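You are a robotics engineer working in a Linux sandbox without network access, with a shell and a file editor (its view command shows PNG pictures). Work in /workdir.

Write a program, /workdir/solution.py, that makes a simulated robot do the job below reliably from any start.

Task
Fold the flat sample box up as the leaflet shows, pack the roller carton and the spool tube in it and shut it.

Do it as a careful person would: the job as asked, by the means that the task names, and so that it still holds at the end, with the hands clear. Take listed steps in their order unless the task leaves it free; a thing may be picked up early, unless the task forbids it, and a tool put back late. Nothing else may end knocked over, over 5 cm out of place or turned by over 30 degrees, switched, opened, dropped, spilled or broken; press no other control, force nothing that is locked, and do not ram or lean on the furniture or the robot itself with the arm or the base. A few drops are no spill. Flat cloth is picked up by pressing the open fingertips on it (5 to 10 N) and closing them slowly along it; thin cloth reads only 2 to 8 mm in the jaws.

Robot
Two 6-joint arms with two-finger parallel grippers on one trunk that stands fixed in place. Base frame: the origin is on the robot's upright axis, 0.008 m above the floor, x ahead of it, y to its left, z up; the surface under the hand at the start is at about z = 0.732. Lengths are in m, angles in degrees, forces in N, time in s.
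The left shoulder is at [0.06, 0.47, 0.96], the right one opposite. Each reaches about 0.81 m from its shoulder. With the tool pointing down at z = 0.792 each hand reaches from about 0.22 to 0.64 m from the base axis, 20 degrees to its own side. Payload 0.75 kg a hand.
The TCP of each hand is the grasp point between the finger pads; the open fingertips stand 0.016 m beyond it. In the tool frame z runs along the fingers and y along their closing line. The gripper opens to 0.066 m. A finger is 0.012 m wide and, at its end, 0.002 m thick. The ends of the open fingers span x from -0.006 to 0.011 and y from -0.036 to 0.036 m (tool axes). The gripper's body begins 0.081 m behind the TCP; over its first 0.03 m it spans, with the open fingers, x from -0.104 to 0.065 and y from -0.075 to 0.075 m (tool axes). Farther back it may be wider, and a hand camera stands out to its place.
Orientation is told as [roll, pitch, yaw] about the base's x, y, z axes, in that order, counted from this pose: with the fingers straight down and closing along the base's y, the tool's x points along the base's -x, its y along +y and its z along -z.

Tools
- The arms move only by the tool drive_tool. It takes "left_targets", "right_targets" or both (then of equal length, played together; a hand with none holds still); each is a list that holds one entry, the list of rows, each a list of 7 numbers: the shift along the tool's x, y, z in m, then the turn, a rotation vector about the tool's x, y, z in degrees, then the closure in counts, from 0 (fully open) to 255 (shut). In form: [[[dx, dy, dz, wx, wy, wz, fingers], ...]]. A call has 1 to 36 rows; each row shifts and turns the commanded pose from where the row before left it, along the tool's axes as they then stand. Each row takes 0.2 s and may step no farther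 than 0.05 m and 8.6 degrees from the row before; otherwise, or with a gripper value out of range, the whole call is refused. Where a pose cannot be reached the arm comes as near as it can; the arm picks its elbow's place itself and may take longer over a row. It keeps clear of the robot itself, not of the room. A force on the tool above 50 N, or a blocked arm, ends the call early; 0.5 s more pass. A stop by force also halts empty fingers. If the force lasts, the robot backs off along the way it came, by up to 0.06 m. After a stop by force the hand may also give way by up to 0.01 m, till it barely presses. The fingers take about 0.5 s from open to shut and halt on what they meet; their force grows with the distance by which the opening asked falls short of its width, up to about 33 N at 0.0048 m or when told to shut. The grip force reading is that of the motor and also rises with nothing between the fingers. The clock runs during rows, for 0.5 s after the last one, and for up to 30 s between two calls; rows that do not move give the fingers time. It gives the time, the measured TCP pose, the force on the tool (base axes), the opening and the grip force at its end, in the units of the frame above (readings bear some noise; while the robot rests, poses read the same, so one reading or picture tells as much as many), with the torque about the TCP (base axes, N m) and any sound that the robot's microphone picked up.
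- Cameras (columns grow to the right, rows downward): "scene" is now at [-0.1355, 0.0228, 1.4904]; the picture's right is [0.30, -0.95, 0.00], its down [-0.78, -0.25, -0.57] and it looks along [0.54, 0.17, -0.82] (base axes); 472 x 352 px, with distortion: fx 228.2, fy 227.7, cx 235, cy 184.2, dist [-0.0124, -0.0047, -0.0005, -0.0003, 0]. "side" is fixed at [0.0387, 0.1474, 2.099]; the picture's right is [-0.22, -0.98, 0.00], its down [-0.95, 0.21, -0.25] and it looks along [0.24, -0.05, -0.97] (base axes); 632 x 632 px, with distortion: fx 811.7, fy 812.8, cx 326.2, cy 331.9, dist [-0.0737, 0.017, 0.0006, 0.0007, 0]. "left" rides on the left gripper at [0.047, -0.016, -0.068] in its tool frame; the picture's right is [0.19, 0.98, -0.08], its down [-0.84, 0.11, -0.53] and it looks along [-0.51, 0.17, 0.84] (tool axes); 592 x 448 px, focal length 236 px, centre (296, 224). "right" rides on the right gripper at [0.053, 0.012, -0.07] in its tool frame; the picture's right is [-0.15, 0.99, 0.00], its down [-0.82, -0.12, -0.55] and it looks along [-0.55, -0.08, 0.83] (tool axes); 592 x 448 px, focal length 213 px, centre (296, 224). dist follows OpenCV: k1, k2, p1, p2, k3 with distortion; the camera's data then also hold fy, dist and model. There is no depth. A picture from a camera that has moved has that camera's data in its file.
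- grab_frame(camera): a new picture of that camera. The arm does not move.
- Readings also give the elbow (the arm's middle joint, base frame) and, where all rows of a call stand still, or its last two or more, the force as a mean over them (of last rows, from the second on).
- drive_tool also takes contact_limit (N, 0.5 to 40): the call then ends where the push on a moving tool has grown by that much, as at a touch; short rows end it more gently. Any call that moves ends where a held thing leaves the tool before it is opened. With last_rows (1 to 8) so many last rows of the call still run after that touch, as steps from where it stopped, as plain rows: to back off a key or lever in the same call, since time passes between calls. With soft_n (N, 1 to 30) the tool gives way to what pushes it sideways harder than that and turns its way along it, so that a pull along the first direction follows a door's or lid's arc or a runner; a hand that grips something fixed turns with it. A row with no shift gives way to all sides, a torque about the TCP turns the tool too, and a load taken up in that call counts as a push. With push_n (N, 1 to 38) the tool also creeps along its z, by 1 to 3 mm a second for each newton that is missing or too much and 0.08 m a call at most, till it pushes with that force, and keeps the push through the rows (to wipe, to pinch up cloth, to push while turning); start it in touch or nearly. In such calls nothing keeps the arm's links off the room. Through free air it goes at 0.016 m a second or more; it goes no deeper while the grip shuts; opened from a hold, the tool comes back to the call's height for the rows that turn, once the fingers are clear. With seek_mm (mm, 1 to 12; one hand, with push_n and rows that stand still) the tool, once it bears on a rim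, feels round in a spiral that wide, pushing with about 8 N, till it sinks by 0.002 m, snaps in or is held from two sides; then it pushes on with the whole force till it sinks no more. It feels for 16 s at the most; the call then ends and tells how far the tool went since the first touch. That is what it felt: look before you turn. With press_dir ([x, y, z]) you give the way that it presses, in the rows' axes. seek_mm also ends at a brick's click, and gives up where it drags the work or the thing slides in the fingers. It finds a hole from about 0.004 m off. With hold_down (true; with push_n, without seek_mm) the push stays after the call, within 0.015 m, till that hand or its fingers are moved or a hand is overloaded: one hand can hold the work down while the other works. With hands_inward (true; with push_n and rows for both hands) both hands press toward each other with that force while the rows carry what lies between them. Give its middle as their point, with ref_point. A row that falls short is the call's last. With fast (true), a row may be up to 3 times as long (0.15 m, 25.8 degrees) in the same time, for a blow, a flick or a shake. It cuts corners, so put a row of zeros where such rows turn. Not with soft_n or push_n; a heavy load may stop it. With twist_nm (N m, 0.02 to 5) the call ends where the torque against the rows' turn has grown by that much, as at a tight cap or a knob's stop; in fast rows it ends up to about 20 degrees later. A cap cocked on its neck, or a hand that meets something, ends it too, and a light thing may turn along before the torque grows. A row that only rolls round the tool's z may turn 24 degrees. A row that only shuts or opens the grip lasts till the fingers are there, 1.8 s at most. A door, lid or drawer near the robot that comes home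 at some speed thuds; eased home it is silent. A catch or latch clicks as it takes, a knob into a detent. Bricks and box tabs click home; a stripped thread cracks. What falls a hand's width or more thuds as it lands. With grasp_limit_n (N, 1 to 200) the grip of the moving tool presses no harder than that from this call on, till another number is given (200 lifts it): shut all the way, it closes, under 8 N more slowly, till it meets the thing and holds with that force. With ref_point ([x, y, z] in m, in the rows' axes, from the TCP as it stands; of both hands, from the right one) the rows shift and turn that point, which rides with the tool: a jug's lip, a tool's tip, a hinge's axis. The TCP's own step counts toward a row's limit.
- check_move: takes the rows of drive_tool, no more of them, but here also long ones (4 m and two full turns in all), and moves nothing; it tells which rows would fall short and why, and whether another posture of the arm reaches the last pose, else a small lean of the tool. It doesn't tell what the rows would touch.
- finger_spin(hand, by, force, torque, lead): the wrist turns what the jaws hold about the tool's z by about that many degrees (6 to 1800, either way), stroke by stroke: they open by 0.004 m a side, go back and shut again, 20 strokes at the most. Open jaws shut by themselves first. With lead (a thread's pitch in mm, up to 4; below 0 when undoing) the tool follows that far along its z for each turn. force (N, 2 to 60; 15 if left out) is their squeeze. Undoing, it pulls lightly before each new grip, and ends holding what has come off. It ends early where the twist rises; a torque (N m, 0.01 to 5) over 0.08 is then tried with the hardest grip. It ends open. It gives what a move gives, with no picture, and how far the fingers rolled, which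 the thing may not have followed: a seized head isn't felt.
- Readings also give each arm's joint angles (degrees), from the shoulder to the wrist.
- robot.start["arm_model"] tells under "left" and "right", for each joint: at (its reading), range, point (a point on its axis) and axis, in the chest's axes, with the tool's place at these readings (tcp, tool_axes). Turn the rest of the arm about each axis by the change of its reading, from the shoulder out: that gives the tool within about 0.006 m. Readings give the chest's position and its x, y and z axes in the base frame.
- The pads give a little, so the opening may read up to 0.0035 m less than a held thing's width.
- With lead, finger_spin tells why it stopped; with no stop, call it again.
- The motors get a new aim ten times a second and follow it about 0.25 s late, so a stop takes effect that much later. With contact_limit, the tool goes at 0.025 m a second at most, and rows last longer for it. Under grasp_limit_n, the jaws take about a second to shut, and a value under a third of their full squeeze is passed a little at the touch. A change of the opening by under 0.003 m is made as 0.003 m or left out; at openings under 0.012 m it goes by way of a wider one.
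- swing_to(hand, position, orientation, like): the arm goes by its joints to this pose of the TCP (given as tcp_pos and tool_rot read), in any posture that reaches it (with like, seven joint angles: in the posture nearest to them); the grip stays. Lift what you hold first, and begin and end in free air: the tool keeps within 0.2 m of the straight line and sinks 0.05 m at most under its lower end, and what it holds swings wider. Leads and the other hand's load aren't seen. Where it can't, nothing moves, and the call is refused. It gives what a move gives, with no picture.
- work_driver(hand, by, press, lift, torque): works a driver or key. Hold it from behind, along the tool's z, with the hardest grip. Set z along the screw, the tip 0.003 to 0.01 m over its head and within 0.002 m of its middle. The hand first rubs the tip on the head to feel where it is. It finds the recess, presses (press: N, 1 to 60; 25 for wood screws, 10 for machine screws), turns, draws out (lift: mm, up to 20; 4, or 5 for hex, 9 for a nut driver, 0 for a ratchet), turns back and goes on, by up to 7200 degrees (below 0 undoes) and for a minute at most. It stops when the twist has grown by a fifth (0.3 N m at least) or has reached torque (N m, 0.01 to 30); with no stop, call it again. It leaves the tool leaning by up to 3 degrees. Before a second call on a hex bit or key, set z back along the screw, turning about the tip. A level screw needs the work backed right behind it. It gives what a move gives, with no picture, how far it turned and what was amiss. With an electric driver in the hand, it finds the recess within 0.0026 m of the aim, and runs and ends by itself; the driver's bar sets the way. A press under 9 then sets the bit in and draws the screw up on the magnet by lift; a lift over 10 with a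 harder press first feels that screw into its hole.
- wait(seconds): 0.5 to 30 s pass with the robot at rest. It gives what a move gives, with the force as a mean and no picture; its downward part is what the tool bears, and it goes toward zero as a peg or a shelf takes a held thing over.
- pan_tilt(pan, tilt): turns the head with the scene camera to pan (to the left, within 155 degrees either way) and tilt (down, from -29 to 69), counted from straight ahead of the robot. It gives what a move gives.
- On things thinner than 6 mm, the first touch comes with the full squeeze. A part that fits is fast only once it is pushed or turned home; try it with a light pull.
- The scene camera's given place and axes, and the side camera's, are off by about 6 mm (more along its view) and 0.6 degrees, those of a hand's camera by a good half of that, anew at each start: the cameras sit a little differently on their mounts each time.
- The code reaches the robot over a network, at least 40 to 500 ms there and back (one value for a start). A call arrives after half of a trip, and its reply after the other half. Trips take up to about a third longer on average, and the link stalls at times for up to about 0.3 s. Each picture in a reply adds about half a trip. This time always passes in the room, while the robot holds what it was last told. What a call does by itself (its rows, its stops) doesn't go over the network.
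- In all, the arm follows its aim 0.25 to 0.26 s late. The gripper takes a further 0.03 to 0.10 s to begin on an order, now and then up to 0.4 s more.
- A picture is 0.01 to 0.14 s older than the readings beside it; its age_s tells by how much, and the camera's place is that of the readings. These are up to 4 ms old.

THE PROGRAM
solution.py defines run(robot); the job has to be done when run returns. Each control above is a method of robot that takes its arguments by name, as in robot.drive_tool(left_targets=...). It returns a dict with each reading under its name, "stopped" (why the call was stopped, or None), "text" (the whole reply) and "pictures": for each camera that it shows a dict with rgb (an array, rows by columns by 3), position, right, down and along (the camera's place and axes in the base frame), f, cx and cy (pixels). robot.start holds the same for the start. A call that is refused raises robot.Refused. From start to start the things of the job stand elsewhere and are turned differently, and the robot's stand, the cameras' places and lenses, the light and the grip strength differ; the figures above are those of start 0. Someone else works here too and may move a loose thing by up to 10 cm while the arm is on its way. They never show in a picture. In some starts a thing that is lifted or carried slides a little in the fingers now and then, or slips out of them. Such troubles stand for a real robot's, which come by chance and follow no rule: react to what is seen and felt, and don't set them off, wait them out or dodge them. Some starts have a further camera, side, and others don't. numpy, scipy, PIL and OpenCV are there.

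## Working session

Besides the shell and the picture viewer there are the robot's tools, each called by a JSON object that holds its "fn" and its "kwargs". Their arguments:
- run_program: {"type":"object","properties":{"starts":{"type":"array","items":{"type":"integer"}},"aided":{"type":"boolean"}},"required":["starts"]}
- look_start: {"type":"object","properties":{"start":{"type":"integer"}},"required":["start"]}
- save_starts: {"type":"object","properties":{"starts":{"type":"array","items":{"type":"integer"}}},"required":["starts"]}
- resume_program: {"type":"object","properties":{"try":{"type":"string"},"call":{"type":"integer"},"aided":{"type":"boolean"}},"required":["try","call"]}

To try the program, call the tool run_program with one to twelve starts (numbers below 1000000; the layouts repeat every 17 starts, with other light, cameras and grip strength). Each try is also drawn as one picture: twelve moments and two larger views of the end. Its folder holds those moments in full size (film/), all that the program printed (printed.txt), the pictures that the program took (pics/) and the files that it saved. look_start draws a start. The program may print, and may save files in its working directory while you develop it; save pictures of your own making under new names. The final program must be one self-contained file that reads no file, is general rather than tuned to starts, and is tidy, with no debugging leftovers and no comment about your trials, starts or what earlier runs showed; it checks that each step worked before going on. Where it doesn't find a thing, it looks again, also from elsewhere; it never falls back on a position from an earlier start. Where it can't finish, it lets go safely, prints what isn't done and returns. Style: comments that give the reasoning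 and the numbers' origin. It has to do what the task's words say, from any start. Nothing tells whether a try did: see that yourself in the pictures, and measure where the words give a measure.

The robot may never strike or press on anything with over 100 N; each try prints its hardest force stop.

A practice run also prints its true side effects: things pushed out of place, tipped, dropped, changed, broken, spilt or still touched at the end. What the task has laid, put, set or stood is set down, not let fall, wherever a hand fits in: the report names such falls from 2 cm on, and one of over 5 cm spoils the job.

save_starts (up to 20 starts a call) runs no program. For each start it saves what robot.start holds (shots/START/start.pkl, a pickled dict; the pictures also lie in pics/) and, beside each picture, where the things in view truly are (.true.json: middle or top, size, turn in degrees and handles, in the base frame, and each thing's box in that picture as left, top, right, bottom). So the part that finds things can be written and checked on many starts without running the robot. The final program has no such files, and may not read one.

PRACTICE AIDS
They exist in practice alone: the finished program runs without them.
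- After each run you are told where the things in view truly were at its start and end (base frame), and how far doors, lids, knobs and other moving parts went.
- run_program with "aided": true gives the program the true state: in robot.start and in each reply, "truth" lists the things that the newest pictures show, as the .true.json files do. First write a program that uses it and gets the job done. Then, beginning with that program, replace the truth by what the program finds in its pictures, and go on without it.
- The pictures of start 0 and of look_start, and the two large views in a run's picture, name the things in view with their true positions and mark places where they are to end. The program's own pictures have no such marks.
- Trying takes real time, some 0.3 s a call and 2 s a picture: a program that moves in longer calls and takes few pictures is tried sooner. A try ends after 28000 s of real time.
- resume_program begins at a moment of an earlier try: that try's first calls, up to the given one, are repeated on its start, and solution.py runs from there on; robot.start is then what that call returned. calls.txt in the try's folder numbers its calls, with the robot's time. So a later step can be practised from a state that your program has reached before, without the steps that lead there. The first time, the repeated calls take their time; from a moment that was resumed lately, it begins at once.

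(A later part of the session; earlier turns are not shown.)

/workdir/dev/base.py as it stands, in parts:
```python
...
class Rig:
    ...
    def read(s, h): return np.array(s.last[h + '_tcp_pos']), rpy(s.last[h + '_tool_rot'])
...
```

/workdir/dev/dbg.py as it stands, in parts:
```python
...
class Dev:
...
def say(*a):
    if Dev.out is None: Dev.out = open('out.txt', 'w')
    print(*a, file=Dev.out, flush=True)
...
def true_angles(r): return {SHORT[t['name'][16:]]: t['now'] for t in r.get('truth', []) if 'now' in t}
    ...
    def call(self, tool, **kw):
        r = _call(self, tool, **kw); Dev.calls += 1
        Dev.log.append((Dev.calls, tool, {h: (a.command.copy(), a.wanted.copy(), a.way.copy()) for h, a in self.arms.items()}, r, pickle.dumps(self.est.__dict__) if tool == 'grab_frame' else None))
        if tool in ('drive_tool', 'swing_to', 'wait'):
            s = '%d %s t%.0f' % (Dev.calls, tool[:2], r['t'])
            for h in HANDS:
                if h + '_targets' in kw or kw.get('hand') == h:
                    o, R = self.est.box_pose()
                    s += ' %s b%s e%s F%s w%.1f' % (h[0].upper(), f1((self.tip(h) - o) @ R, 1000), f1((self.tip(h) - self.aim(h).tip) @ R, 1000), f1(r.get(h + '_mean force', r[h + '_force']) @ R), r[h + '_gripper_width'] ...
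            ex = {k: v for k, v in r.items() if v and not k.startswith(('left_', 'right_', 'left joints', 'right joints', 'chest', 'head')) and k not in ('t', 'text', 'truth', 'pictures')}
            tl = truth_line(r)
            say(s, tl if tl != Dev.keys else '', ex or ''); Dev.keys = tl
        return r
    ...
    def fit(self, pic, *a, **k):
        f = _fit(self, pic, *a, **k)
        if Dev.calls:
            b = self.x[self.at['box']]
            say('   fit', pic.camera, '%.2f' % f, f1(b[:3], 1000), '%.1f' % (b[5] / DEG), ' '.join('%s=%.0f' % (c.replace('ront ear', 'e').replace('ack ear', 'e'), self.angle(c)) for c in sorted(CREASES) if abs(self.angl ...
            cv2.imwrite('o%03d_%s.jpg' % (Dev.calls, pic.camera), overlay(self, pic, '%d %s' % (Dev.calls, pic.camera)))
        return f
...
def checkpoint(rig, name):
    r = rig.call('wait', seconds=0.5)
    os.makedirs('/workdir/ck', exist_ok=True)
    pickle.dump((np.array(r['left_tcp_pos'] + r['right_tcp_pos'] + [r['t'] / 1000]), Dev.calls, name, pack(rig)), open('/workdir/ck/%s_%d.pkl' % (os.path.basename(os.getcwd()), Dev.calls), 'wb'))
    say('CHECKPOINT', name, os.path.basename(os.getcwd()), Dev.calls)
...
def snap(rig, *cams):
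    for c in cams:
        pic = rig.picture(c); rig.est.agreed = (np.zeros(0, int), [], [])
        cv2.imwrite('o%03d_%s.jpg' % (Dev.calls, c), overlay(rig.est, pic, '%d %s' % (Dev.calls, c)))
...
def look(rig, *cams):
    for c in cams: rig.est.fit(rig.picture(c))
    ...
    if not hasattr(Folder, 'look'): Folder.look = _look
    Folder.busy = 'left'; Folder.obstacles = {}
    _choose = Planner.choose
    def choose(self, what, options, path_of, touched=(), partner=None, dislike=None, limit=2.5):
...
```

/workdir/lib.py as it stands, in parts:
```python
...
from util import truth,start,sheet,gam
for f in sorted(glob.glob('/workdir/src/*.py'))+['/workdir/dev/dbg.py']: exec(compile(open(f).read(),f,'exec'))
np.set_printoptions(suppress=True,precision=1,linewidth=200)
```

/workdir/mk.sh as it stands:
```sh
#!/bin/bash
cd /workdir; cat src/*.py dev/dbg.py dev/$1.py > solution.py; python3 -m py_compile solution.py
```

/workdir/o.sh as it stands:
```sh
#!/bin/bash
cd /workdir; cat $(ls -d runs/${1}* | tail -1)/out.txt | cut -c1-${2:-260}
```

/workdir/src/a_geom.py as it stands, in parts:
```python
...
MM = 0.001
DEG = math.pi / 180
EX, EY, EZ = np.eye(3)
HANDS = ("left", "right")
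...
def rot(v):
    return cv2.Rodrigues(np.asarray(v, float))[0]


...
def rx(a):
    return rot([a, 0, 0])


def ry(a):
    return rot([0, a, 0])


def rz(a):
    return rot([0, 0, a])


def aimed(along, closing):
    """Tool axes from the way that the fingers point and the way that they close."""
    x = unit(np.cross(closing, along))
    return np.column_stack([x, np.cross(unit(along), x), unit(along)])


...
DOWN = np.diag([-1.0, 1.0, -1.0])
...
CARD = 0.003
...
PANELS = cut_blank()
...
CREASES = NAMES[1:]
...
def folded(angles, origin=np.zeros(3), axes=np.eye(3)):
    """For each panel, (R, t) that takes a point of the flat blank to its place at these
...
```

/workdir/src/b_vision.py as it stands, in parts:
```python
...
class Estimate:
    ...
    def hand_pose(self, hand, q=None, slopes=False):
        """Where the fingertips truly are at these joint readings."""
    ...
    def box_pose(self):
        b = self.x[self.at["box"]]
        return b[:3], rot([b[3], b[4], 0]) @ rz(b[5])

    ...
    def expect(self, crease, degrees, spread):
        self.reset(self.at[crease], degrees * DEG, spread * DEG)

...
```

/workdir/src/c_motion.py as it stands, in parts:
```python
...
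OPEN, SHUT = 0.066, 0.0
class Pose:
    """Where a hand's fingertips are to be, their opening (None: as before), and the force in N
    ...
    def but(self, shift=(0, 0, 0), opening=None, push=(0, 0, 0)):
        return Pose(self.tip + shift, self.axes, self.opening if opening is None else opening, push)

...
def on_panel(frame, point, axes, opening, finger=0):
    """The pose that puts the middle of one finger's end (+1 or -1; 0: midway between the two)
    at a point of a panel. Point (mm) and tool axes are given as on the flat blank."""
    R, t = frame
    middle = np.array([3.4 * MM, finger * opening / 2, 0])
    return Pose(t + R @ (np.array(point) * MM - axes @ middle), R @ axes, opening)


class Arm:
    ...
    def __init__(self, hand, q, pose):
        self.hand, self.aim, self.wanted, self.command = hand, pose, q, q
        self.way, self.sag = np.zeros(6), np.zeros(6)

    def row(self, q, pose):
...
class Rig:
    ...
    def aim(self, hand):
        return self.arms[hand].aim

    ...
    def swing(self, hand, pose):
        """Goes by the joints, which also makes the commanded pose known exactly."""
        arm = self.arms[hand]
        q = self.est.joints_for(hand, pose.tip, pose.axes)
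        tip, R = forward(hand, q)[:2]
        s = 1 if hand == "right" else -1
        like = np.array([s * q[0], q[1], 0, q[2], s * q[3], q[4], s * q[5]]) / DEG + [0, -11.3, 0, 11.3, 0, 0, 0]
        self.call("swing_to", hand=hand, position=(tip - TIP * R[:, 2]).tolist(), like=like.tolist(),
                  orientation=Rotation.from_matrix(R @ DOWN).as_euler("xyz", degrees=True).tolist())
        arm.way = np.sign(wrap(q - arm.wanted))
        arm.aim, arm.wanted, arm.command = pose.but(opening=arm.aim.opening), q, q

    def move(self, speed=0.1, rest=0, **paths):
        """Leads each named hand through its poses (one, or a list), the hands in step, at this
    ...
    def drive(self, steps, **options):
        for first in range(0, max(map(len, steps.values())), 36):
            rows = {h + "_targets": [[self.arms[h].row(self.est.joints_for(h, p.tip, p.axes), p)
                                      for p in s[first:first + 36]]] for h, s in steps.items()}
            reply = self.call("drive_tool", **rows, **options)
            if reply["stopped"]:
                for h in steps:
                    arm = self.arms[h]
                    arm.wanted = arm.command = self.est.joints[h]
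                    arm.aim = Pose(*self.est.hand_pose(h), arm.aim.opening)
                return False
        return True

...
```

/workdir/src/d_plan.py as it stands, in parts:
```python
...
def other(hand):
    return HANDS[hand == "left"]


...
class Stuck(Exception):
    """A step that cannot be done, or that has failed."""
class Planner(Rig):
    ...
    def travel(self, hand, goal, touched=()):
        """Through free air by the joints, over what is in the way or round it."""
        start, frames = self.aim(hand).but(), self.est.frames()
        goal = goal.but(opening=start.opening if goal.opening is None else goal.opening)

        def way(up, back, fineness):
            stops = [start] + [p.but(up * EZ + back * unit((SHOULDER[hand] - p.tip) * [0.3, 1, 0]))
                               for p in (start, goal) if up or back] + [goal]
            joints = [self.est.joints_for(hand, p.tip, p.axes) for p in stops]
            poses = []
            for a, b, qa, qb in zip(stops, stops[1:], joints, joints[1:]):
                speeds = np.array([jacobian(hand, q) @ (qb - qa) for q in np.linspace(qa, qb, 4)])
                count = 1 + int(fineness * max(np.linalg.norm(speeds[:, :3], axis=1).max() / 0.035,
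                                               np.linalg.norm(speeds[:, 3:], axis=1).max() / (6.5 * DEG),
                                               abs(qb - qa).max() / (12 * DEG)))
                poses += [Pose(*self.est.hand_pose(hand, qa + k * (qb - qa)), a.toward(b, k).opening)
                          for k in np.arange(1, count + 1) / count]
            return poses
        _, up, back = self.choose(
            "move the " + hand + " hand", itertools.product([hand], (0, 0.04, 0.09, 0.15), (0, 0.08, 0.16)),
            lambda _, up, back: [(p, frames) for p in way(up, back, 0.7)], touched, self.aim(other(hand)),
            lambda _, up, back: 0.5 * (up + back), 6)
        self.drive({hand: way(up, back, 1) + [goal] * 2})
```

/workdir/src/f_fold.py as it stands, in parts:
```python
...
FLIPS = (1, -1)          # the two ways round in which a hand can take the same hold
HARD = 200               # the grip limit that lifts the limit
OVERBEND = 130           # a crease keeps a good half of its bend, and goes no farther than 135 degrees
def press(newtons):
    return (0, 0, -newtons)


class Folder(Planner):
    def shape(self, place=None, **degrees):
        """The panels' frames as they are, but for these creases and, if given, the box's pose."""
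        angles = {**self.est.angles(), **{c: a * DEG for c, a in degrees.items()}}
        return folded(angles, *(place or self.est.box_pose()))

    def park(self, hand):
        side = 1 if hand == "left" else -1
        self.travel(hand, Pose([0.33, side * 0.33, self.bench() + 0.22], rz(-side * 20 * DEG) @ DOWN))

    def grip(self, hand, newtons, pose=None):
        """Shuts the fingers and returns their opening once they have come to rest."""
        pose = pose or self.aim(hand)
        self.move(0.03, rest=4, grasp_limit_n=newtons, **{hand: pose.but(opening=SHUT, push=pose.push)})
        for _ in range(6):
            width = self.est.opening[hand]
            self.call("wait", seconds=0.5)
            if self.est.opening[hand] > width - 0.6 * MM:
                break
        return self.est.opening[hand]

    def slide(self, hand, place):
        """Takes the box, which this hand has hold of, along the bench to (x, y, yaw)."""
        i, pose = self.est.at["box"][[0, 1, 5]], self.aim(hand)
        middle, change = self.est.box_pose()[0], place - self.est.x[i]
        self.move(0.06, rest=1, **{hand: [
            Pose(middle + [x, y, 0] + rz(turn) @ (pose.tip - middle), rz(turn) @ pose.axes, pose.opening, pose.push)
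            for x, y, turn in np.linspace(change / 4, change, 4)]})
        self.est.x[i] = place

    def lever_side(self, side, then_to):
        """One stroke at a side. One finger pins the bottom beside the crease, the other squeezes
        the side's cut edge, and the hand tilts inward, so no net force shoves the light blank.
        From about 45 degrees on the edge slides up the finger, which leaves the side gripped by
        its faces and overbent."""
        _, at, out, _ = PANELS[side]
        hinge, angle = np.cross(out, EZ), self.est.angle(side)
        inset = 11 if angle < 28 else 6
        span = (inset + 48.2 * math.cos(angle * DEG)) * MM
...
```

```bash
cd /workdir && ./o.sh | grep -v ' wa t[0-9]*  $'
```

```text
restored 40 clear 0.0003605551275463592
41 dr t97 R b[-1.6 -56.9 14.8] e[-1.6 -0.3 1.3] F[-0.2 0.2 1.5] w65.9 box [395 0 751] 2 t0  
42 dr t98 R b[-2.0 -57.8 0.4] e[-2.0 -1.2 -1.1] F[0.7 1.0 10.9] w65.5 box [396 0 751] 2 t0  
43 dr t101 R b[-71.5 -44.8 0.9] e[3.1 -2.1 -0.6] F[4.2 4.1 2.9] w65.9 box [332 10 751] 0 t0  
44 dr t103 R b[-1.0 -56.3 98.9] e[-1.0 0.3 -2.6] F[-0.4 -0.6 -2.1] w65.9 box [331 10 751] 0 t0  
   fit right 0.75 [328.1 8.5 750.2] -0.4 
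46 dr t106 R b[1.2 -337.7 216.6] e[-3.1 0.8 -1.9] F[2.8 1.5 -0.2] w65.9  
CHECKPOINT ready 016_start15 47
  plan lever up a side ('left', 42.0, 1.0, -50.0, 0.0) {'bench': 18} 0.1s
48 dr t112 L b[107.9 45.2 19.8] e[-0.6 -1.4 2.6] F[-3.7 3.3 0.7] w65.9  
   fit left 0.88 [328.0 9.0 750.2] -0.4 
50 dr t113 L b[106.4 47.1 5.0] e[-2.0 0.5 -0.8] F[-1.7 2.1 1.9] w65.9  
51 dr t114 L b[107.7 47.0 4.4] e[-0.8 0.4 -1.4] F[0.4 0.6 -1.2] w65.9  
52 dr t116 L b[108.6 45.6 5.9] e[0.2 -1.0 0.2] F[4.6 -6.0 -2.0] w65.9  
53 dr t117 L b[109.1 47.3 7.3] e[0.6 0.7 1.5] F[0.8 -0.2 -1.9] w65.9  
54 dr t118 L b[109.2 48.4 -0.6] e[0.7 1.8 -0.4] F[-0.3 1.8 15.9] w65.1  
55 dr t120 L b[105.3 51.5 -0.5] e[1.2 4.9 -0.5] F[4.3 -3.7 7.0] w50.3 box [327 11 751] 1 t0  
56 wa t121 box [325 11 751] 1 t0  
59 dr t127 L b[92.2 50.6 17.2] e[2.1 4.0 2.5] F[-1.9 3.1 22.5] w44.5 box [321 8 751] 3 t0 side+=44 
60 dr t129 L b[99.0 45.9 9.6] e[1.7 -0.7 3.4] F[-3.5 3.8 1.9] w31.2 box [313 8 751] 0 t0 side+=17 
61 dr t130 L b[107.5 45.6 13.5] e[-0.3 -1.0 1.1] F[-2.6 3.3 0.7] w65.5 box [312 7 751] 0 t0 side+=17 
62 dr t132 L b[95.6 47.7 68.9] e[0.3 1.1 -2.2] F[2.0 -2.4 -1.7] w65.5  
   fit left 0.91 [309.5 5.9 750.3] 0.0 side+=17
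  plan lever up a side ('left', 42.0, 1.0, 0.0, -10.0) {'bench': 18} 0.1s
64 dr t134 L b[107.9 -4.0 36.4] e[-0.6 -0.6 3.2] F[-3.9 4.2 0.2] w65.5  
   fit left 0.88 [309.5 6.7 750.4] 0.1 side+=17
66 dr t136 L b[107.5 -2.3 7.3] e[-1.0 1.0 0.1] F[-1.6 1.2 1.5] w65.5  
67 dr t137 L b[110.1 -6.0 8.5] e[1.6 -2.7 1.2] F[-1.2 1.0 0.7] w65.5  
68 dr t138 L b[106.3 -1.7 6.3] e[-2.2 1.6 -0.9] F[5.0 -5.5 -1.4] w65.5  
69 dr t139 L b[109.3 -3.7 8.9] e[0.8 -0.3 1.7] F[-3.1 3.5 1.0] w65.5  
70 dr t140 L b[110.8 -4.2 0.8] e[2.3 -0.9 -0.5] F[-4.3 3.2 10.9] w65.1  
71 dr t142 L b[105.7 -0.0 1.1] e[2.7 3.3 -0.4] F[4.2 -4.9 4.3] w48.0 box [311 11 751] 1 t0 side+=18 
72 wa t143 box [309 12 751] 0 t0 side+=18 
74 dr t148 L b[92.2 0.6 18.0] e[3.4 3.9 2.8] F[0.4 2.4 16.6] w39.8 box [303 12 751] 1 t0 side+=64 
75 dr t151 L b[99.1 -6.0 12.7] e[4.3 -2.7 5.6] F[-2.3 3.6 4.2] w32.4 box [302 10 751] -2 t0 side+=40 
76 dr t152 L b[108.8 -5.3 15.0] e[1.1 -1.9 1.2] F[-3.4 3.5 1.4] w65.9 box [302 9 751] -2 t0 side+=32 
77 dr t153 L b[98.0 8.0 69.6] e[2.7 1.0 -2.0] F[2.8 -4.4 -2.3] w65.9  
   fit left 0.90 [299.3 8.2 750.3] -1.9 side+=32
  plan lever up a side ('left', 42.0, 1.0, 0.0, -10.0) {'bench': 17} 0.1s
79 dr t156 L b[109.8 -2.9 46.4] e[1.4 0.5 1.6] F[-4.1 4.0 0.4] w56.2  
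   fit left 0.93 [299.3 8.6 750.4] -1.8 side+=32
81 dr t158 L b[108.5 -2.2 7.8] e[0.0 1.2 0.3] F[0.3 0.0 1.5] w56.2  
82 dr t159 L b[109.4 -4.0 8.2] e[1.0 -0.6 0.7] F[-4.0 5.2 0.9] w56.2  
83 dr t160 L b[107.2 -1.2 4.6] e[-1.3 2.2 -2.9] F[4.9 -6.6 -2.3] w56.2  
84 dr t161 L b[110.1 -5.0 11.9] e[1.6 -1.7 4.4] F[-3.2 4.1 0.9] w56.2  
85 dr t162 L b[109.4 -4.2 0.8] e[0.9 -0.9 -0.7] F[-3.2 4.7 11.4] w55.8  
86 dr t164 L b[106.1 -6.1 12.0] e[3.1 -2.8 10.2] F[2.3 -2.2 8.8] w19.9 box [304 9 751] -2 t0 side+=51 
87 wa t165 box [306 6 751] -2 t0 side+=63 
88 wa t166 box [315 3 751] -2 t0 side+=84 
89 wa t168 box [315 3 751] -2 t0 side+=85 
90 dr t171 L b[80.3 -8.1 12.4] e[-0.6 -4.7 8.9] F[-1.0 1.3 20.1] w2.0 box [308 4 751] 0 t0 side+=133 
91 dr t172 L b[80.3 -8.2 12.5] e[-0.5 -4.8 9.1] F[-2.1 1.5 10.0] w2.0  
92 dr t174 L b[172.2 -15.1 12.6] e[-0.6 -8.4 9.1] F[-2.9 3.5 7.3] w2.0 box [397 -6 751] 1 t0 side+=132 
94 dr t182 L b[89.9 -9.8 16.7] e[5.5 -6.4 13.6] F[-2.9 2.1 8.4] w2.0 box [396 -4 751] 0 t0 side+=104 
95 dr t184 L b[90.3 -5.3 14.6] e[-0.4 -1.9 0.8] F[-4.7 4.8 0.8] w65.5 box [396 -4 751] 0 t0 side+=78 
96 dr t185 L b[78.4 9.3 71.5] e[0.0 2.2 -0.1] F[5.0 -4.4 -2.6] w65.5  
   fit left 0.94 [393.6 -4.6 750.5] -0.4 side+=80
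CHECKPOINT side+ 016_start15 98
  plan lever up a side ('left', 42.0, 1.0, 50.0, 0.0) {'reach': 14, 'wrist': 17, 'bench': 18} 0.2s
99 dr t194 L b[-107.3 55.1 15.8] e[1.2 1.7 -2.0] F[2.2 -4.2 -2.1] w65.5  
   fit left 0.94 [392.3 -4.8 750.5] -0.1 side+=78
101 dr t195 L b[-108.6 57.6 5.4] e[-0.1 4.2 -0.4] F[-0.2 0.2 1.4] w65.5  
102 dr t196 L b[-108.3 52.1 6.6] e[0.2 -1.3 0.8] F[-0.8 3.6 1.2] w65.5  
103 dr t198 L b[-108.4 51.8 6.2] e[0.0 -1.6 0.4] F[-2.0 2.3 0.8] w65.5  
104 dr t198 L b[-108.8 54.0 4.2] e[-0.3 0.6 -1.6] F[1.8 -2.7 -0.7] w65.5  
105 dr t200 L b[-108.5 55.3 -0.0] e[-0.1 1.9 0.2] F[-1.4 3.8 20.4] w65.5  
106 dr t202 L b[-106.3 53.3 -0.2] e[-2.3 -0.1 -0.2] F[-3.2 3.5 17.8] w54.6 box [395 -6 751] 0 t0 side+=78 
108 dr t206 L b[-94.4 51.2 18.3] e[-0.7 -2.2 0.3] F[-6.6 4.4 22.0] w50.3 box [398 -10 751] -1 t0 side+=78 side-=50 
109 dr t209 L b[-94.5 55.2 10.9] e[5.6 1.8 4.1] F[0.2 -0.1 0.4] w21.5 box [400 -6 751] 0 t0 side+=78 side-=21 {'stopped': 'stopped in row 3 (left hand): the held thing left the tool; the commanded pose is now the measured one', 'stopped in row 3 (left hand)': 
110 dr t210 L b[-107.0 49.3 21.4] e[0.8 -4.1 9.0] F[2.3 -5.0 -0.9] w65.9 box [407 -8 751] -1 t0 side+=78 side-=17 
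111 dr t212 L b[-93.2 50.5 79.2] e[2.1 -2.9 8.2] F[-0.2 -0.8 -3.1] w65.9  
   fit left 0.95 [403.6 -9.1 750.4] -1.0 side+=78 side-=17
  plan lever up a side ('left', 42.0, 1.0, 0.0, 20.0) {'reach': 18, 'bench': 16} 0.2s
113 dr t214 L b[-106.1 -0.1 41.4] e[2.3 -3.3 9.4] F[2.4 -3.7 -2.1] w65.9  
   fit left 0.91 [403.5 -9.0 750.4] -1.1 side+=78 side-=16
115 dr t216 L b[-106.2 -0.7 17.8] e[2.1 -3.9 11.4] F[-0.2 -0.3 0.8] w65.9  
116 dr t217 L b[-108.3 3.0 9.0] e[0.0 -0.2 2.7] F[-2.0 4.4 0.7] w65.9  
117 dr t218 L b[-106.8 1.6 8.4] e[1.6 -1.6 2.1] F[-2.9 2.7 1.7] w65.9  
118 dr t219 L b[-108.6 3.4 5.5] e[-0.2 0.2 -0.8] F[0.5 -0.6 0.7] w65.9  
119 dr t221 L b[-108.9 4.2 0.9] e[-0.5 1.0 0.6] F[-0.7 1.0 12.5] w65.9  
120 dr t222 L b[-109.3 1.8 0.8] e[-6.3 -1.4 0.1] F[-5.1 5.7 14.0] w50.7 box [402 -11 751] -1 t0 side+=78 side-=17 
121 wa t224 box [404 -11 751] -1 t0 side+=78 side-=17 
122 wa t225 box [405 -11 751] 0 t0 side+=78 side-=17 
123 wa t226 box [406 -11 751] 0 t0 side+=78 side-=17 
124 wa t227 box [407 -10 751] 0 t0 side+=78 side-=18 
126 dr t232 L b[-91.6 1.7 15.8] e[-1.3 -1.5 0.8] F[-4.5 2.2 11.7] w41.7 box [417 -11 751] 0 t0 side+=78 side-=61 
127 dr t234 L b[-95.5 -0.7 14.9] e[0.7 -3.9 8.5] F[2.4 -2.6 -0.4] w27.3 box [422 -10 751] 1 t0 side+=78 side-=43 {'stopped': 'stopped in row 8 (left hand): the held thing left the tool; the commanded pose is now the measured one', 'stopped in row 8 (left hand)
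128 dr t236 L b[-104.9 0.8 18.5] e[3.1 -2.4 5.6] F[2.7 -3.8 -2.2] w65.5 box [424 -10 751] 1 t0 side+=78 side-=30 
129 dr t237 L b[-94.8 22.2 71.0] e[1.5 -1.5 2.9] F[2.3 -2.9 -1.5] w65.5  
   fit left 0.98 [421.4 -10.7 750.3] 1.0 side+=78 side-=30
  plan lever up a side ('left', 42.0, 1.0, 25.0, 20.0) {'wrist': 20, 'bench': 15} 0.3s
131 dr t240 L b[-107.1 26.0 48.0] e[1.6 -2.2 5.2] F[2.7 -3.8 -1.6] w56.6  
   fit left 0.97 [421.6 -11.3 750.3] 1.0 side+=78 side-=30
133 dr t242 L b[-107.1 26.4 11.4] e[1.6 -1.8 4.9] F[-0.8 1.6 1.5] w56.6  
134 dr t243 L b[-106.9 25.9 9.9] e[1.8 -2.3 3.3] F[-0.8 1.8 1.3] w56.6  
135 dr t244 L b[-108.0 27.8 8.5] e[0.7 -0.4 2.0] F[-0.1 -1.0 1.0] w56.6  
136 dr t245 L b[-108.7 26.9 7.7] e[-0.0 -1.2 1.2] F[-2.1 2.3 1.5] w56.6  
137 dr t246 L b[-107.7 25.8 1.2] e[1.0 -2.4 0.6] F[0.0 0.1 13.8] w56.9  
138 dr t248 L b[-106.2 24.0 3.5] e[-3.0 -4.2 2.6] F[-2.9 2.2 13.6] w33.1 box [424 -12 751] 1 t0 side+=78 side-=35 
139 wa t249 box [425 -12 751] 1 t0 side+=78 side-=35 
140 dr t252 L b[-89.4 33.1 3.3] e[2.0 4.9 -8.2] F[2.7 -1.6 1.4] w2.0 box [419 -7 751] 1 t0 side+=77 side-=127 {'stopped': 'stopped in row 12 (left hand): the held thing left the tool; the commanded pose is now the measured one', 'stopped in row 12 (left hand)'
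141 dr t253 L b[-80.4 28.0 7.4] e[1.6 -0.2 4.4] F[-4.3 4.2 1.5] w2.0 box [428 -11 754] 2 t2 front=1 fe-=-1 side+=77 side-=129 
142 dr t256 L b[-146.1 42.3 6.2] e[2.8 0.2 3.2] F[3.8 -3.6 -1.8] w2.0 box [364 1 753] 1 t1 back=-1 front=1 fe-=-1 side+=77 side-=130 
144 dr t264 L b[-83.6 26.2 7.5] e[1.1 -2.0 5.3] F[2.7 -4.0 -2.6] w2.0 box [365 -2 754] 1 t2 back=-1 front=2 fe-=-1 side+=77 side-=101 
145 dr t265 L b[-89.3 27.4 17.7] e[1.7 -0.8 4.8] F[2.4 -3.6 -3.4] w65.9 box [365 -1 751] 1 t0 front=1 fe-=-1 side+=77 side-=76 
146 dr t266 L b[-80.5 47.3 72.1] e[-1.2 -1.4 4.0] F[1.7 -1.6 -2.1] w65.9  
   fit left 0.99 [363.2 -1.9 750.2] 1.1 front=1 fe-=-1 side+=77 side-=76
CHECKPOINT sides 016_start15 148
```

```bash
cd /workdir && python3 - <<'E'
s=open('/workdir/src/c_motion.py').read()
s=s.replace('''                    arm.aim = Pose(*self.est.hand_pose(h), arm.aim.opening)
''','''                    arm.aim, arm.lost = Pose(*self.est.hand_pose(h), arm.aim.opening), True
''').replace('''        self.way, self.sag = np.zeros(6), np.zeros(6)
''','''        self.way, self.sag, self.lost = np.zeros(6), np.zeros(6), True
''').replace('''pose.but(opening=arm.aim.opening), q, q
''','''pose.but(opening=arm.aim.opening), q, q
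        arm.lost = False
''')
open('/workdir/src/c_motion.py','w').write(s)
s=open('/workdir/src/d_plan.py').read()
s=s.replace('''        start, frames = self.aim(hand).but(), self.est.frames()
''','''        if self.arms[hand].lost:
            self.swing(hand, self.aim(hand).but(0.02 * EZ))
        start, frames = self.aim(hand).but(), self.est.frames()
''')
open('/workdir/src/d_plan.py','w').write(s)
s=open('/workdir/src/f_fold.py').read()
a=s.index('    def grip'); b=s.index('    def slide'); c=s.index('    def lever_side')
s=s[:a]+'''    def withdraw(self, hand, distance=0.05, opening=None):
        """Opens the fingers, if an opening is given, and draws them back along themselves."""
        pose = self.aim(hand).but(opening=opening)
        self.move(0.06, grasp_limit_n=HARD, **{hand: [pose] * 3 + [pose.but(-distance * pose.axes[:, 2])]})

    def pinch(self, hand, pose, thickness=CARD):
        """Shuts the fingers; tells whether they have met card of this thickness."""
        self.move(0.05, rest=4, grasp_limit_n=HARD, **{hand: [pose, pose.but(opening=SHUT)]})
        return max(thickness - 3 * MM, 0.8 * MM) < self.est.opening[hand] < thickness + 2 * MM

'''+s[b:c]+'''    def lever(self, creases, width_mm):
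        """One stroke at a panel that lies too flat for a finger to get under it. One finger pins
        the panel next to it, the other squeezes its cut edge, and the hand tilts inward, so no
        net force shoves the light blank."""
        parent, at, out, _ = PANELS[creases[0]]
        hinge, angle = np.cross(out, EZ), sum(map(self.est.angle, creases))
        inset = 60 - width_mm
        span = (inset + width_mm * math.cos(angle * DEG) - 2) * MM

        def pose(flip, along, lean, tilt, width, height=0):
            axes = rot(tilt * DEG * hinge) @ rot(lean * DEG * out) @ aimed(-EZ, flip * out)
            height += 1.5 + 5 * abs(math.sin(lean * DEG))
            return on_panel(self.est.frames()[parent], at / MM - inset * out + along * hinge + height * EZ,
                            axes, width, -flip)

        def path(hand, top, *hold):
            return [(pose(*hold, tilt, OPEN if tilt < 0 else span),
                     self.shape(**{c: (angle + max(tilt, 0)) / len(creases) for c in creases}))
                    for tilt in (-3, top / 2, top)]
        hand, top, *hold = self.choose(
            "lever up the " + creases[-1],
            itertools.product(HANDS, (46, 40, 32), FLIPS, (-50, -25, 0, 25, 50), (0, -10, 10, -20, 20)),
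            path, ("bottom", parent, *creases), dislike=lambda h, top, f, along, lean: (46 - top) / 30 + abs(along) / 500
            + abs(lean) / (40 if angle < 8 else 200) + 0.2 * (h != self.busy))
        self.take_turn(hand)
        self.travel(hand, pose(*hold, -3, OPEN, 18 + width_mm * math.sin(angle * DEG)))
        self.look(hand)
        down, force = pose(*hold, -3, OPEN), press(22)
        self.move(0.04, **{hand: [down.but(5 * MM * EZ), down, down.but(push=press(11)), down.but(push=force)]})
        strokes = [pose(*hold, tilt, span - tilt * 0.12 * MM).but(opening=SHUT, push=force)
                   for tilt in [-3] * 6 + list(np.linspace(-3, top, 5))]
        self.move(0.05, rest=8, grasp_limit_n=11, **{hand: strokes})
        self.move(0.05, grasp_limit_n=HARD, **{hand: pose(*hold, top, OPEN, 5)})
        self.withdraw(hand)
        for crease in creases:
            self.est.expect(crease, 0.62 * ((angle + top + 5) / len(creases) - 13), 8)

    def take_turn(self, hand):
        if hand != self.busy:
            self.park(other(hand))
        self.busy = hand

    def overbend_side(self, side, then_to):
        """Squeezes a half-raised side upright between the fingers, bends it far inward, and
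        meanwhile takes the box to its next place."""
        _, at, out, _ = PANELS[side]
        hinge, angle = np.cross(out, EZ), self.est.angle(side)

        def pose(flip, along, lean, angle, opening):
            axes = rz(lean * DEG) @ aimed(-out, flip * EZ)
            return on_panel(self.shape(**{side: angle})[side], at / MM + 16 * out + along * hinge, axes, opening)

        def straddle(*hold):
            return pose(*hold, 90, 0.058).but(self.est.box_pose()[1] @ out * 0.024 * math.cos(angle * DEG) - 0.011 * EZ)
        hand, *hold = self.choose(
            "overbend a side", itertools.product(HANDS, FLIPS, (-40, -20, 0, 20, 40), (0, -10, 10, -20, 20, -30, 30)),
            lambda hand, *hold: [(straddle(*hold), self.shape())] + [
                (pose(*hold, a, CARD), self.shape(**{side: a})) for a in (90, OVERBEND)],
            ("bottom", side), dislike=lambda h, f, along, lean: abs(along) / 300 + abs(lean) / 300 + 0.2 * (h != self.busy))
        self.take_turn(hand)
        self.travel(hand, straddle(*hold).but(0.055 * EZ))
        self.look(hand)
        self.move(0.05, **{hand: straddle(*hold)})
        self.move(0.025, rest=3, **{hand: pose(*hold, 90, SHUT)})
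        if self.est.opening[hand] < 6 * MM and self.pinch(hand, pose(*hold, 90, 0.01)):
            self.move(0.05, **{hand: [pose(*hold, a, SHUT) for a in (110, OVERBEND)]})
            self.slide(hand, then_to)
            self.call("wait", seconds=5)
            self.move(0.05, **{hand: [pose(*hold, a, SHUT) for a in (110, 95)]})
            self.est.expect(side, 75, 8)
        self.withdraw(hand, opening=0.05)

    def raise_side(self, side, then_to):
        for _ in range(8):
            if self.est.angle(side) < 27:
                self.lever([side], 48.2)
            else:
                self.overbend_side(side, then_to)
            self.look(self.busy)
            if self.est.angle(side) > 58:
                return
        raise Stuck("a side does not stay up")

    def hold_down(self, hand, places, newtons, partner=None):
        """Stands both open fingertips on the flat card at one of these places along its middle."""
        def pose(y, yaw, lean):
            return on_panel(self.est.frames()["bottom"], (0, y, 1.5 + 5 * abs(math.sin(lean * DEG))),
                            rz(yaw * DEG) @ ry(lean * DEG) @ DOWN, 0.04)
        flat = [n for n, (R, _) in self.est.frames().items() if R[2, 2] > 0.98]
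        _, *hold = self.choose(
            "hold the box down", itertools.product([hand], places, range(0, 360, 15), (0, -15, 15, -25, 25, -35, 35)),
            lambda _, *hold: [(pose(*hold), self.shape())], flat, partner,
            lambda _, y, yaw, lean: abs(lean) / 300 + places.index(y) / 10)
        down = pose(*hold)
        self.travel(hand, down.but(-0.06 * down.axes[:, 2]))
        self.move(0.05, **{hand: [down.but(5 * MM * EZ)] + [down.but(push=press(k * newtons)) for k in (0, 0.3, 0.6, 1)]})

    def overbend(self, hand, panel, grips):
        """Pinches a free panel by its faces and turns it about its crease. Each grip is a point
        of the flat blank (mm) and the heading in which the fingers come to it."""
        angle = self.est.angle(panel)

        def pose(flip, grip, angle, opening):
            axes = aimed(rz(grip[2] * DEG) @ EX, flip * EZ)
            return on_panel(self.shape(**{panel: angle})[panel], (*grip[:2], 0), axes, opening)

        def before(pose):
            return pose.but(-0.04 * pose.axes[:, 2])
        _, *hold = self.choose(
            "bend the " + panel, itertools.product([hand], FLIPS, grips),
            lambda _, *hold: [(before(pose(*hold, angle, 0.03)), self.shape())] + [
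                (pose(*hold, a, CARD), self.shape(**{panel: a})) for a in np.linspace(angle, OVERBEND, 6)],
            (panel,), self.aim(other(hand)))
        self.travel(hand, before(pose(*hold, angle, 0.03)))
        self.look(hand)
        angle = self.est.angle(panel)
        if self.pinch(hand, pose(*hold, angle, 0.03)):
            self.move(0.06, **{hand: [pose(*hold, a, SHUT) for a in np.linspace(angle, OVERBEND, 13)[1:]]})
            self.call("wait", seconds=6)
            self.move(0.06, **{hand: [pose(*hold, a, SHUT) for a in np.linspace(OVERBEND, 80, 6)[1:]]})
            self.est.expect(panel, 75, 8)
        self.withdraw(hand, opening=0.024)
        self.look(hand)

    def fold_ears(self, hand, end):
        way = 1 if end == "front" else -1
        for s, tag in ((1, "+"), (-1, "-")):
            self.overbend(hand, end + " ear" + tag, [(s * 116, way * 105, (s > 0) * 180 + s * way * slant)
                                                     for slant in (-10, 0, 15, 30)])

    def roll_front(self):
        hand, bent = "left", self.est.angle("top") + self.est.angle("inner")

        def pose(flip, lean, wall, roll, tilt, opening=None):
            """The inner finger's tip 13 mm short of the inner wall's edge."""
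            R, t = folded({"front": wall * DEG, "top": roll * DEG / 2, "inner": roll * DEG / 2})["inner"]
            slope = max(wall + roll, 112 - tilt) * DEG
            point = R @ [0, 175.3, -1.5] + t / MM - rx(slope) @ [0, 13, 1.5 * (roll < 90)]
            point[2] = max(point[2], 0.5)
            if opening is None:
                opening = (77 - point[1]) / math.cos(tilt * DEG) * MM
            axes = rx(-tilt * DEG) @ ry(lean * DEG) @ aimed(-EZ, flip * EY)
            frame = self.est.frames()["bottom"]
            push = R[:, 2] * min(wall / 8, 2.5 + (roll > 30) * 3.5) - R[:, 1] * max(3 - wall / 15, 0)
            return on_panel(frame, point, axes, opening, -flip).but(push=frame[0] @ (push if roll <= 90 else press(4)))
        stages = [(0, bent, 45, SHUT), (10, bent + 5, 45, SHUT), (20, bent + 10, 45, SHUT), (35, 25, 45, SHUT), (50, 25, 45, SHUT),
                  (65, 25, 40, SHUT), (80, 25, 35, SHUT), (90, 30, 30, SHUT), (90, 50, 25, 0.03), (90, 70, 20, 0.05), (90, 90, 15, 0.05),
                  (90, 105, 10), (90, 120, 5), (90, 135, 0), (90, 150, 0), (90, 165, 0), (90, 180, 0)]
        _, *hold = self.choose(
            "roll the front wall", itertools.product([hand], FLIPS, (0, -10, 10, -20)),
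            lambda _, *hold: [(pose(*hold, *s), self.shape(front=s[0], top=s[1] / 2, inner=s[1] / 2)) for s in stages[::2]],
            ("bottom", "front", "top", "inner", "front ear+", "front ear-"), dislike=lambda _, flip, lean: abs(lean) / 100)
        ahead = self.est.box_pose()[1] @ EY
        self.travel(hand, pose(*hold, *stages[0]).but(0.012 * ahead + 0.02 * EZ))
        self.hold_down("right", (-25, -35, -45), 25, pose(*hold, *stages[-3]))
        self.look("right", "left")
        self.move(0.03, **{hand: [pose(*hold, *stages[0]).but(0.01 * ahead), pose(*hold, *stages[0])]})
        for s in stages[1:]:
            self.move(0.04, **{hand: pose(*hold, *s)})
            if s[1] in (30, 90, 150): snap(self, 'right')
        self.move(0.04, rest=5, **{hand: self.aim(hand).but(opening=SHUT, push=press(4))})
        snap(self, 'right')
        self.withdraw(hand, 0.06, 0.03)
        self.look("right", "left")
'''
open('/workdir/src/f_fold.py','w').write(s)
s=open('/workdir/dev/dbg.py').read()
s=s.replace("Folder.busy = 'left';","Arm.lost = False; Folder.busy = 'left';").replace("k not in ('t', 'text', 'truth', 'pictures')}","k not in ('t', 'text', 'truth', 'pictures') and not k.startswith('stopped in')}")
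s=s.replace("""            say(s, tl if tl != Dev.keys else '', ex or ''); Dev.keys = tl""","""            ta = {k: round(v) for k, v in true_angles(r).items()}; old = Dev.keys or ('', {}); bx = tl[:tl.find(' ', tl.find(' t') + 1)] if tl.startswith('box') else ''
            ch = ' '.join('%s=%d' % (k.replace('ront ear', 'e').replace('ack ear', 'e'), v) for k, v in sorted(ta.items()) if abs(v - old[1].get(k, 0)) >= 2)
            say(s, bx if bx != old[0] else '', ch, ex or ''); Dev.keys = (bx, {**old[1], **{k: v for k, v in ta.items() if abs(v - old[1].get(k, 0)) >= 2}}); Dev.truth = {**getattr(Dev, 'truth', {}), **true_angles(r)}""")
s=s.replace("""' '.join('%s=%.0f' % (c.replace('ront ear', 'e').replace('ack ear', 'e'), self.angle(c)) for c in sorted(CREASES) if abs(self.angle(c)) > 1))""","""' '.join('%s=%.0f(%.0f)' % (c.replace('ront ear', 'e').replace('ack ear', 'e'), self.angle(c), v) for c, v in sorted(getattr(Dev, 'truth', {}).items()) if abs(self.angle(c) - v) > 3))""")
open('/workdir/dev/dbg.py','w').write(s)
E
cat > dev/e7.py <<'E'
def experiment(rig, at):
    est = rig.est
    if at == 'ready':
        rig.raise_side('side+', np.array([.385, 0.0, 0]))
        rig.raise_side('side-', np.array([.355, 0, 0])); checkpoint(rig, 'sides'); at = 'sides'
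    if at == 'sides':
        rig.hold_down('left', (150, 140), 12); rig.fold_ears('right', 'back'); rig.withdraw('left')
        rig.hold_down('right', (-190, -220), 12); rig.fold_ears('left', 'front'); rig.withdraw('right')
        checkpoint(rig, 'ears'); at = 'ears'
    if at == 'ears':
        rig.busy = 'left'; rig.lever(['top', 'inner'], 53); rig.look('left'); checkpoint(rig, 'levered')
    rig.roll_front(); checkpoint(rig, 'front')
E
cat > o.sh <<'E'
#!/bin/bash
# o.sh [from-call] [to-call] [run]: full lines only within the range, outside it only events
cd /workdir; python3 - "$@" <<'P'
import sys,glob,re
a=sys.argv[1:]; lo=int(a[0]) if a else 10**6; hi=int(a[1]) if len(a)>1 else 10**6
d=sorted(glob.glob('runs/'+(a[2] if len(a)>2 else '')+'*'))[-1]; n=0; buf=''
for l in open(d+'/out.txt'):
    l=l.rstrip(); m=re.match(r'(\d+) (dr|sw|wa) t\d+',l)
    if m: n=int(m[1])
    if lo<=n<=hi: print(buf,end='\n' if buf else ''); buf=''; print(l[:260]); continue
    if m:
        r=re.sub(r' [LR] b\[.*?\] e\[.*?\] F\[.*?\] w[-\d.]+|box \[.*?\] -?\d+ t\d+','',l[m.end():]).strip()
        if r: buf+=' %d:%s'%(n,r[:170])
    elif l.startswith('   fit'):
        if '(' in l or float(l.split()[2])<.6: buf+=' <'+' '.join(l.split()[1:3]+l.split()[7:])+'>'
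    else: print(buf,end='\n' if buf else ''); buf=''; print(l[:200])
print(buf)
P
E
./mk.sh e7
```

```text
(no output)
```

{"fn": "resume_program", "kwargs": {"try": "016_start15", "call": 47, "aided": true}}

```text
start 15: the program ran to its end; ended at 302 s after 76 calls; force stops 0; side effects: sample box inner is still touched; picture: runs/017_start15/film.png
truly, at the start (base frame, m): flat sample box middle [0.48, 0.018, 0.751], turned -177.0 degrees; roller carton middle [0.578, 0.303, 0.759], turned -54.0 degrees; flat sample box inside top [0.48, 0.016, 0.752], turned -177.0 degrees; spool tube middle [0.332, 0.272, 0.76], turned -32.0 degrees; flat sample box right side middle [0.369, 0.012, 0.751], turned to 0.0 degrees (shut 90.0, open 0.0); flat sample box right back ear middle [0.375, -0.086, 0.751], turned to 0.0 degrees (shut 90.0, open 0.0); flat sample box right front ear middle [0.364, 0.112, 0.751], turned to -0.0 degrees (shut 90.0, open 0.0); flat sample box back wall middle [0.485, -0.081, 0.751], turned to -0.0 degrees (shut 90.0, open 0.0); flat sample box right lid wing middle [0.39, -0.182, 0.751], turned to 0.0 degrees (shut 90.0, open 0.0); flat sample box inner wall middle [0.472, 0.17, 0.751], turned to 0.0 degrees (shut 90.0, open 0.0); flat sample box front wall middle [0.475, 0.116, 0.751], turned to -0.0 degrees (shut 90.0, open 0.0); flat sample box wall top middle [0.473, 0.143, 0.751], turned to -0.0 degrees (shut 90.0, open 0.0); flat sample box lid middle [0.49, -0.173, 0.751], turned to 0.0 degrees (shut 90.0, open 0.0); flat sample box left side middle [0.59, 0.023, 0.751], turned to 0.0 degrees (shut 90.0, open 0.0); flat sample box left back ear middle [0.595, -0.074, 0.751], turned to 0.0 degrees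 (shut 90.0, open 0.0); flat sample box left front ear middle [0.585, 0.123, 0.751], turned to -0.0 degrees (shut 90.0, open 0.0)
truly, at the end (base frame, m): flat sample box middle [0.358, 0.0, 0.751], turned -179.0 degrees; roller carton middle [0.578, 0.303, 0.759], turned -54.0 degrees; flat sample box inside top [0.358, -0.001, 0.752], turned -179.0 degrees; spool tube middle [0.302, 0.421, 0.76], turned -32.0 degrees; flat sample box inner wall middle [0.356, 0.153, 0.751], turned to 0.1 degrees (shut 90.0, open 0.0); flat sample box wall top middle [0.357, 0.126, 0.751], turned to -0.1 degrees (shut 90.0, open 0.0); flat sample box front wall middle [0.357, 0.099, 0.751], turned to -0.0 degrees (shut 90.0, open 0.0); flat sample box left back ear middle [0.427, -0.076, 0.781], turned to 76.2 degrees (shut 90.0, open 0.0); flat sample box left front ear middle [0.45, 0.101, 0.774], turned to -0.0 degrees (shut 90.0, open 0.0); flat sample box right front ear middle [0.263, 0.099, 0.774], turned to 0.1 degrees (shut 90.0, open 0.0); flat sample box left side middle [0.451, 0.001, 0.774], turned to 74.5 degrees (shut 90.0, open 0.0); flat sample box back wall middle [0.359, -0.098, 0.751], turned to 0.0 degrees (shut 90.0, open 0.0); flat sample box left lid wing middle [0.46, -0.193, 0.751], turned to 0.2 degrees (shut 90.0, open 0.0); flat sample box lid middle [0.36, -0.191, 0.751], turned to -0.0 degrees (shut 90.0, open 0.0); flat sample box right side middle [0.264, -0.001, 0.774], turned to 72.4 degrees (shut 90.0, open 0.0); flat sample box right back ear middle [0.266, -0.098, 0.774], turned to 0.3 degrees (shut 90.0, open 0.0)
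truly, parts that move: flat sample box right side turns from 90 (shut) to 0 (open) degrees: 0 at the start, 0 to 123.8 on the way, 72.4 at the end; flat sample box right back ear turns from 90 (shut) to 0 (open) degrees: 0 at the start, 0 to 0.3 on the way, 0.3 at the end; flat sample box right front ear turns from 90 (shut) to 0 (open) degrees: -0 at the start, -0 to 0.1 on the way, 0.1 at the end; flat sample box back wall turns from 90 (shut) to 0 (open) degrees: -0 at the start, -0.2 to 0.4 on the way, 0 at the end; flat sample box right lid wing turns from 90 (shut) to 0 (open) degrees: 0 at the start, 0 to 0.1 on the way, 0.1 at the end; flat sample box inner wall turns from 90 (shut) to 0 (open) degrees: 0 at the start, 0 to 0.1 on the way, 0.1 at the end; flat sample box front wall turns from 90 (shut) to 0 (open) degrees: -0 at the start, -0 to 0.2 on the way, -0 at the end; flat sample box wall top turns from 90 (shut) to 0 (open) degrees: -0 at the start, -0.1 to -0 on the way, -0.1 at the end
EXC
```

```bash
cd /workdir && ./o.sh
```

```text
restored 47 ready 0.0005385164807134941
  plan lever up the side+ ('left', 46.0, 1.0, -50.0, 0.0) {'bench': 17} 0.1s
 51:side+=48 52:side+=22
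  plan lever up the side+ ('left', 46.0, 1.0, 0.0, -10.0) {'bench': 14} 0.2s
 58:side+=70 59:side+=36
  plan overbend a side ('left', -1.0, 0.0, 10.0) {} 0.1s
 65:side+=83 66:side+=75 67:side+=43
  plan overbend a side ('left', -1.0, 0.0, 0.0) {} 0.0s
 72:side+=80 73:side+=89 74:side+=128 77:side+=95 78:side+=75
  plan lever up the side- ('left', 46.0, -1.0, 50.0, 0.0) {'reach': 16, 'bench': 17, 'deck': -1} 0.7s
 83:side-=55 84:side-=27
  plan lever up the side- ('left', 46.0, 1.0, 25.0, 10.0) {'reach': 16, 'bench': 16} 0.3s
 91:side-=78 92:side-=42
  plan overbend a side ('left', -1.0, 20.0, -20.0) {} 0.2s
 98:side-=88 99:side-=73 100:side-=45
  plan overbend a side ('left', -1.0, 20.0, -20.0) {'reach': 15} 0.2s
 105:side-=88 107:side-=123 110:side-=94 111:side-=72
CHECKPOINT sides 017_start15 113
  plan hold the box down ('left', 150.0, 315.0, 0.0) {} 0.0s
  plan bend the back ear+ ('right', 1.0, (116, -105, 165)) {'reach': 10, 'other hand': 10} 0.1s
 119:be+=130 121:be+=80 122:be+=76
  plan bend the back ear- ('right', -1.0, (-116, -105, 0)) {'deck': -20, 'card': 16} 0.1s
Traceback (most recent call last):
  File "solution.py", line 1188, in run
    try: experiment(rig, at)
         ~~~~~~~~~~^^^^^^^^^
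  File "solution.py", line 1252, in experiment
    rig.hold_down('left', (150, 140), 12); rig.fold_ears('right', 'back'); rig.withdraw('left')
                                           ~~~~~~~~~~~~~^^^^^^^^^^^^^^^^^
  File "solution.py", line 1063, in fold_ears
    self.overbend(hand, end + " ear" + tag, [(s * 116, way * 105, (s > 0) * 180 + s * way * slant)
    ~~~~~~~~~~~~~^^^^^^^^^^^^^^^^^^^^^^^^^^^^^^^^^^^^^^^^^^^^^^^^^^^^^^^^^^^^^^^^^^^^^^^^^^^^^^^^^
  File "solution.py", line 1044, in overbend
    _, *hold = self.choose(
               ~~~~~~~~~~~^
  File "solution.py", line 1236, in choose
    if bad: raise bad
            ^^^^^^^^^
  File "solution.py", line 1229, in choose
    try: o = _choose(self, what, options, path_of, touched, partner, dislike, limit); bad = None
             ~~~~~~~^^^^^^^^^^^^^^^^^^^^^^^^^^^^^^^^^^^^^^^^^^^^^^^^^^^^^^^^^^^^^^^^
  File "solution.py", line 865, in choose
    raise Stuck("there is no room to " + what)
<run_path>.Stuck: there is no room to bend the back ear-
```

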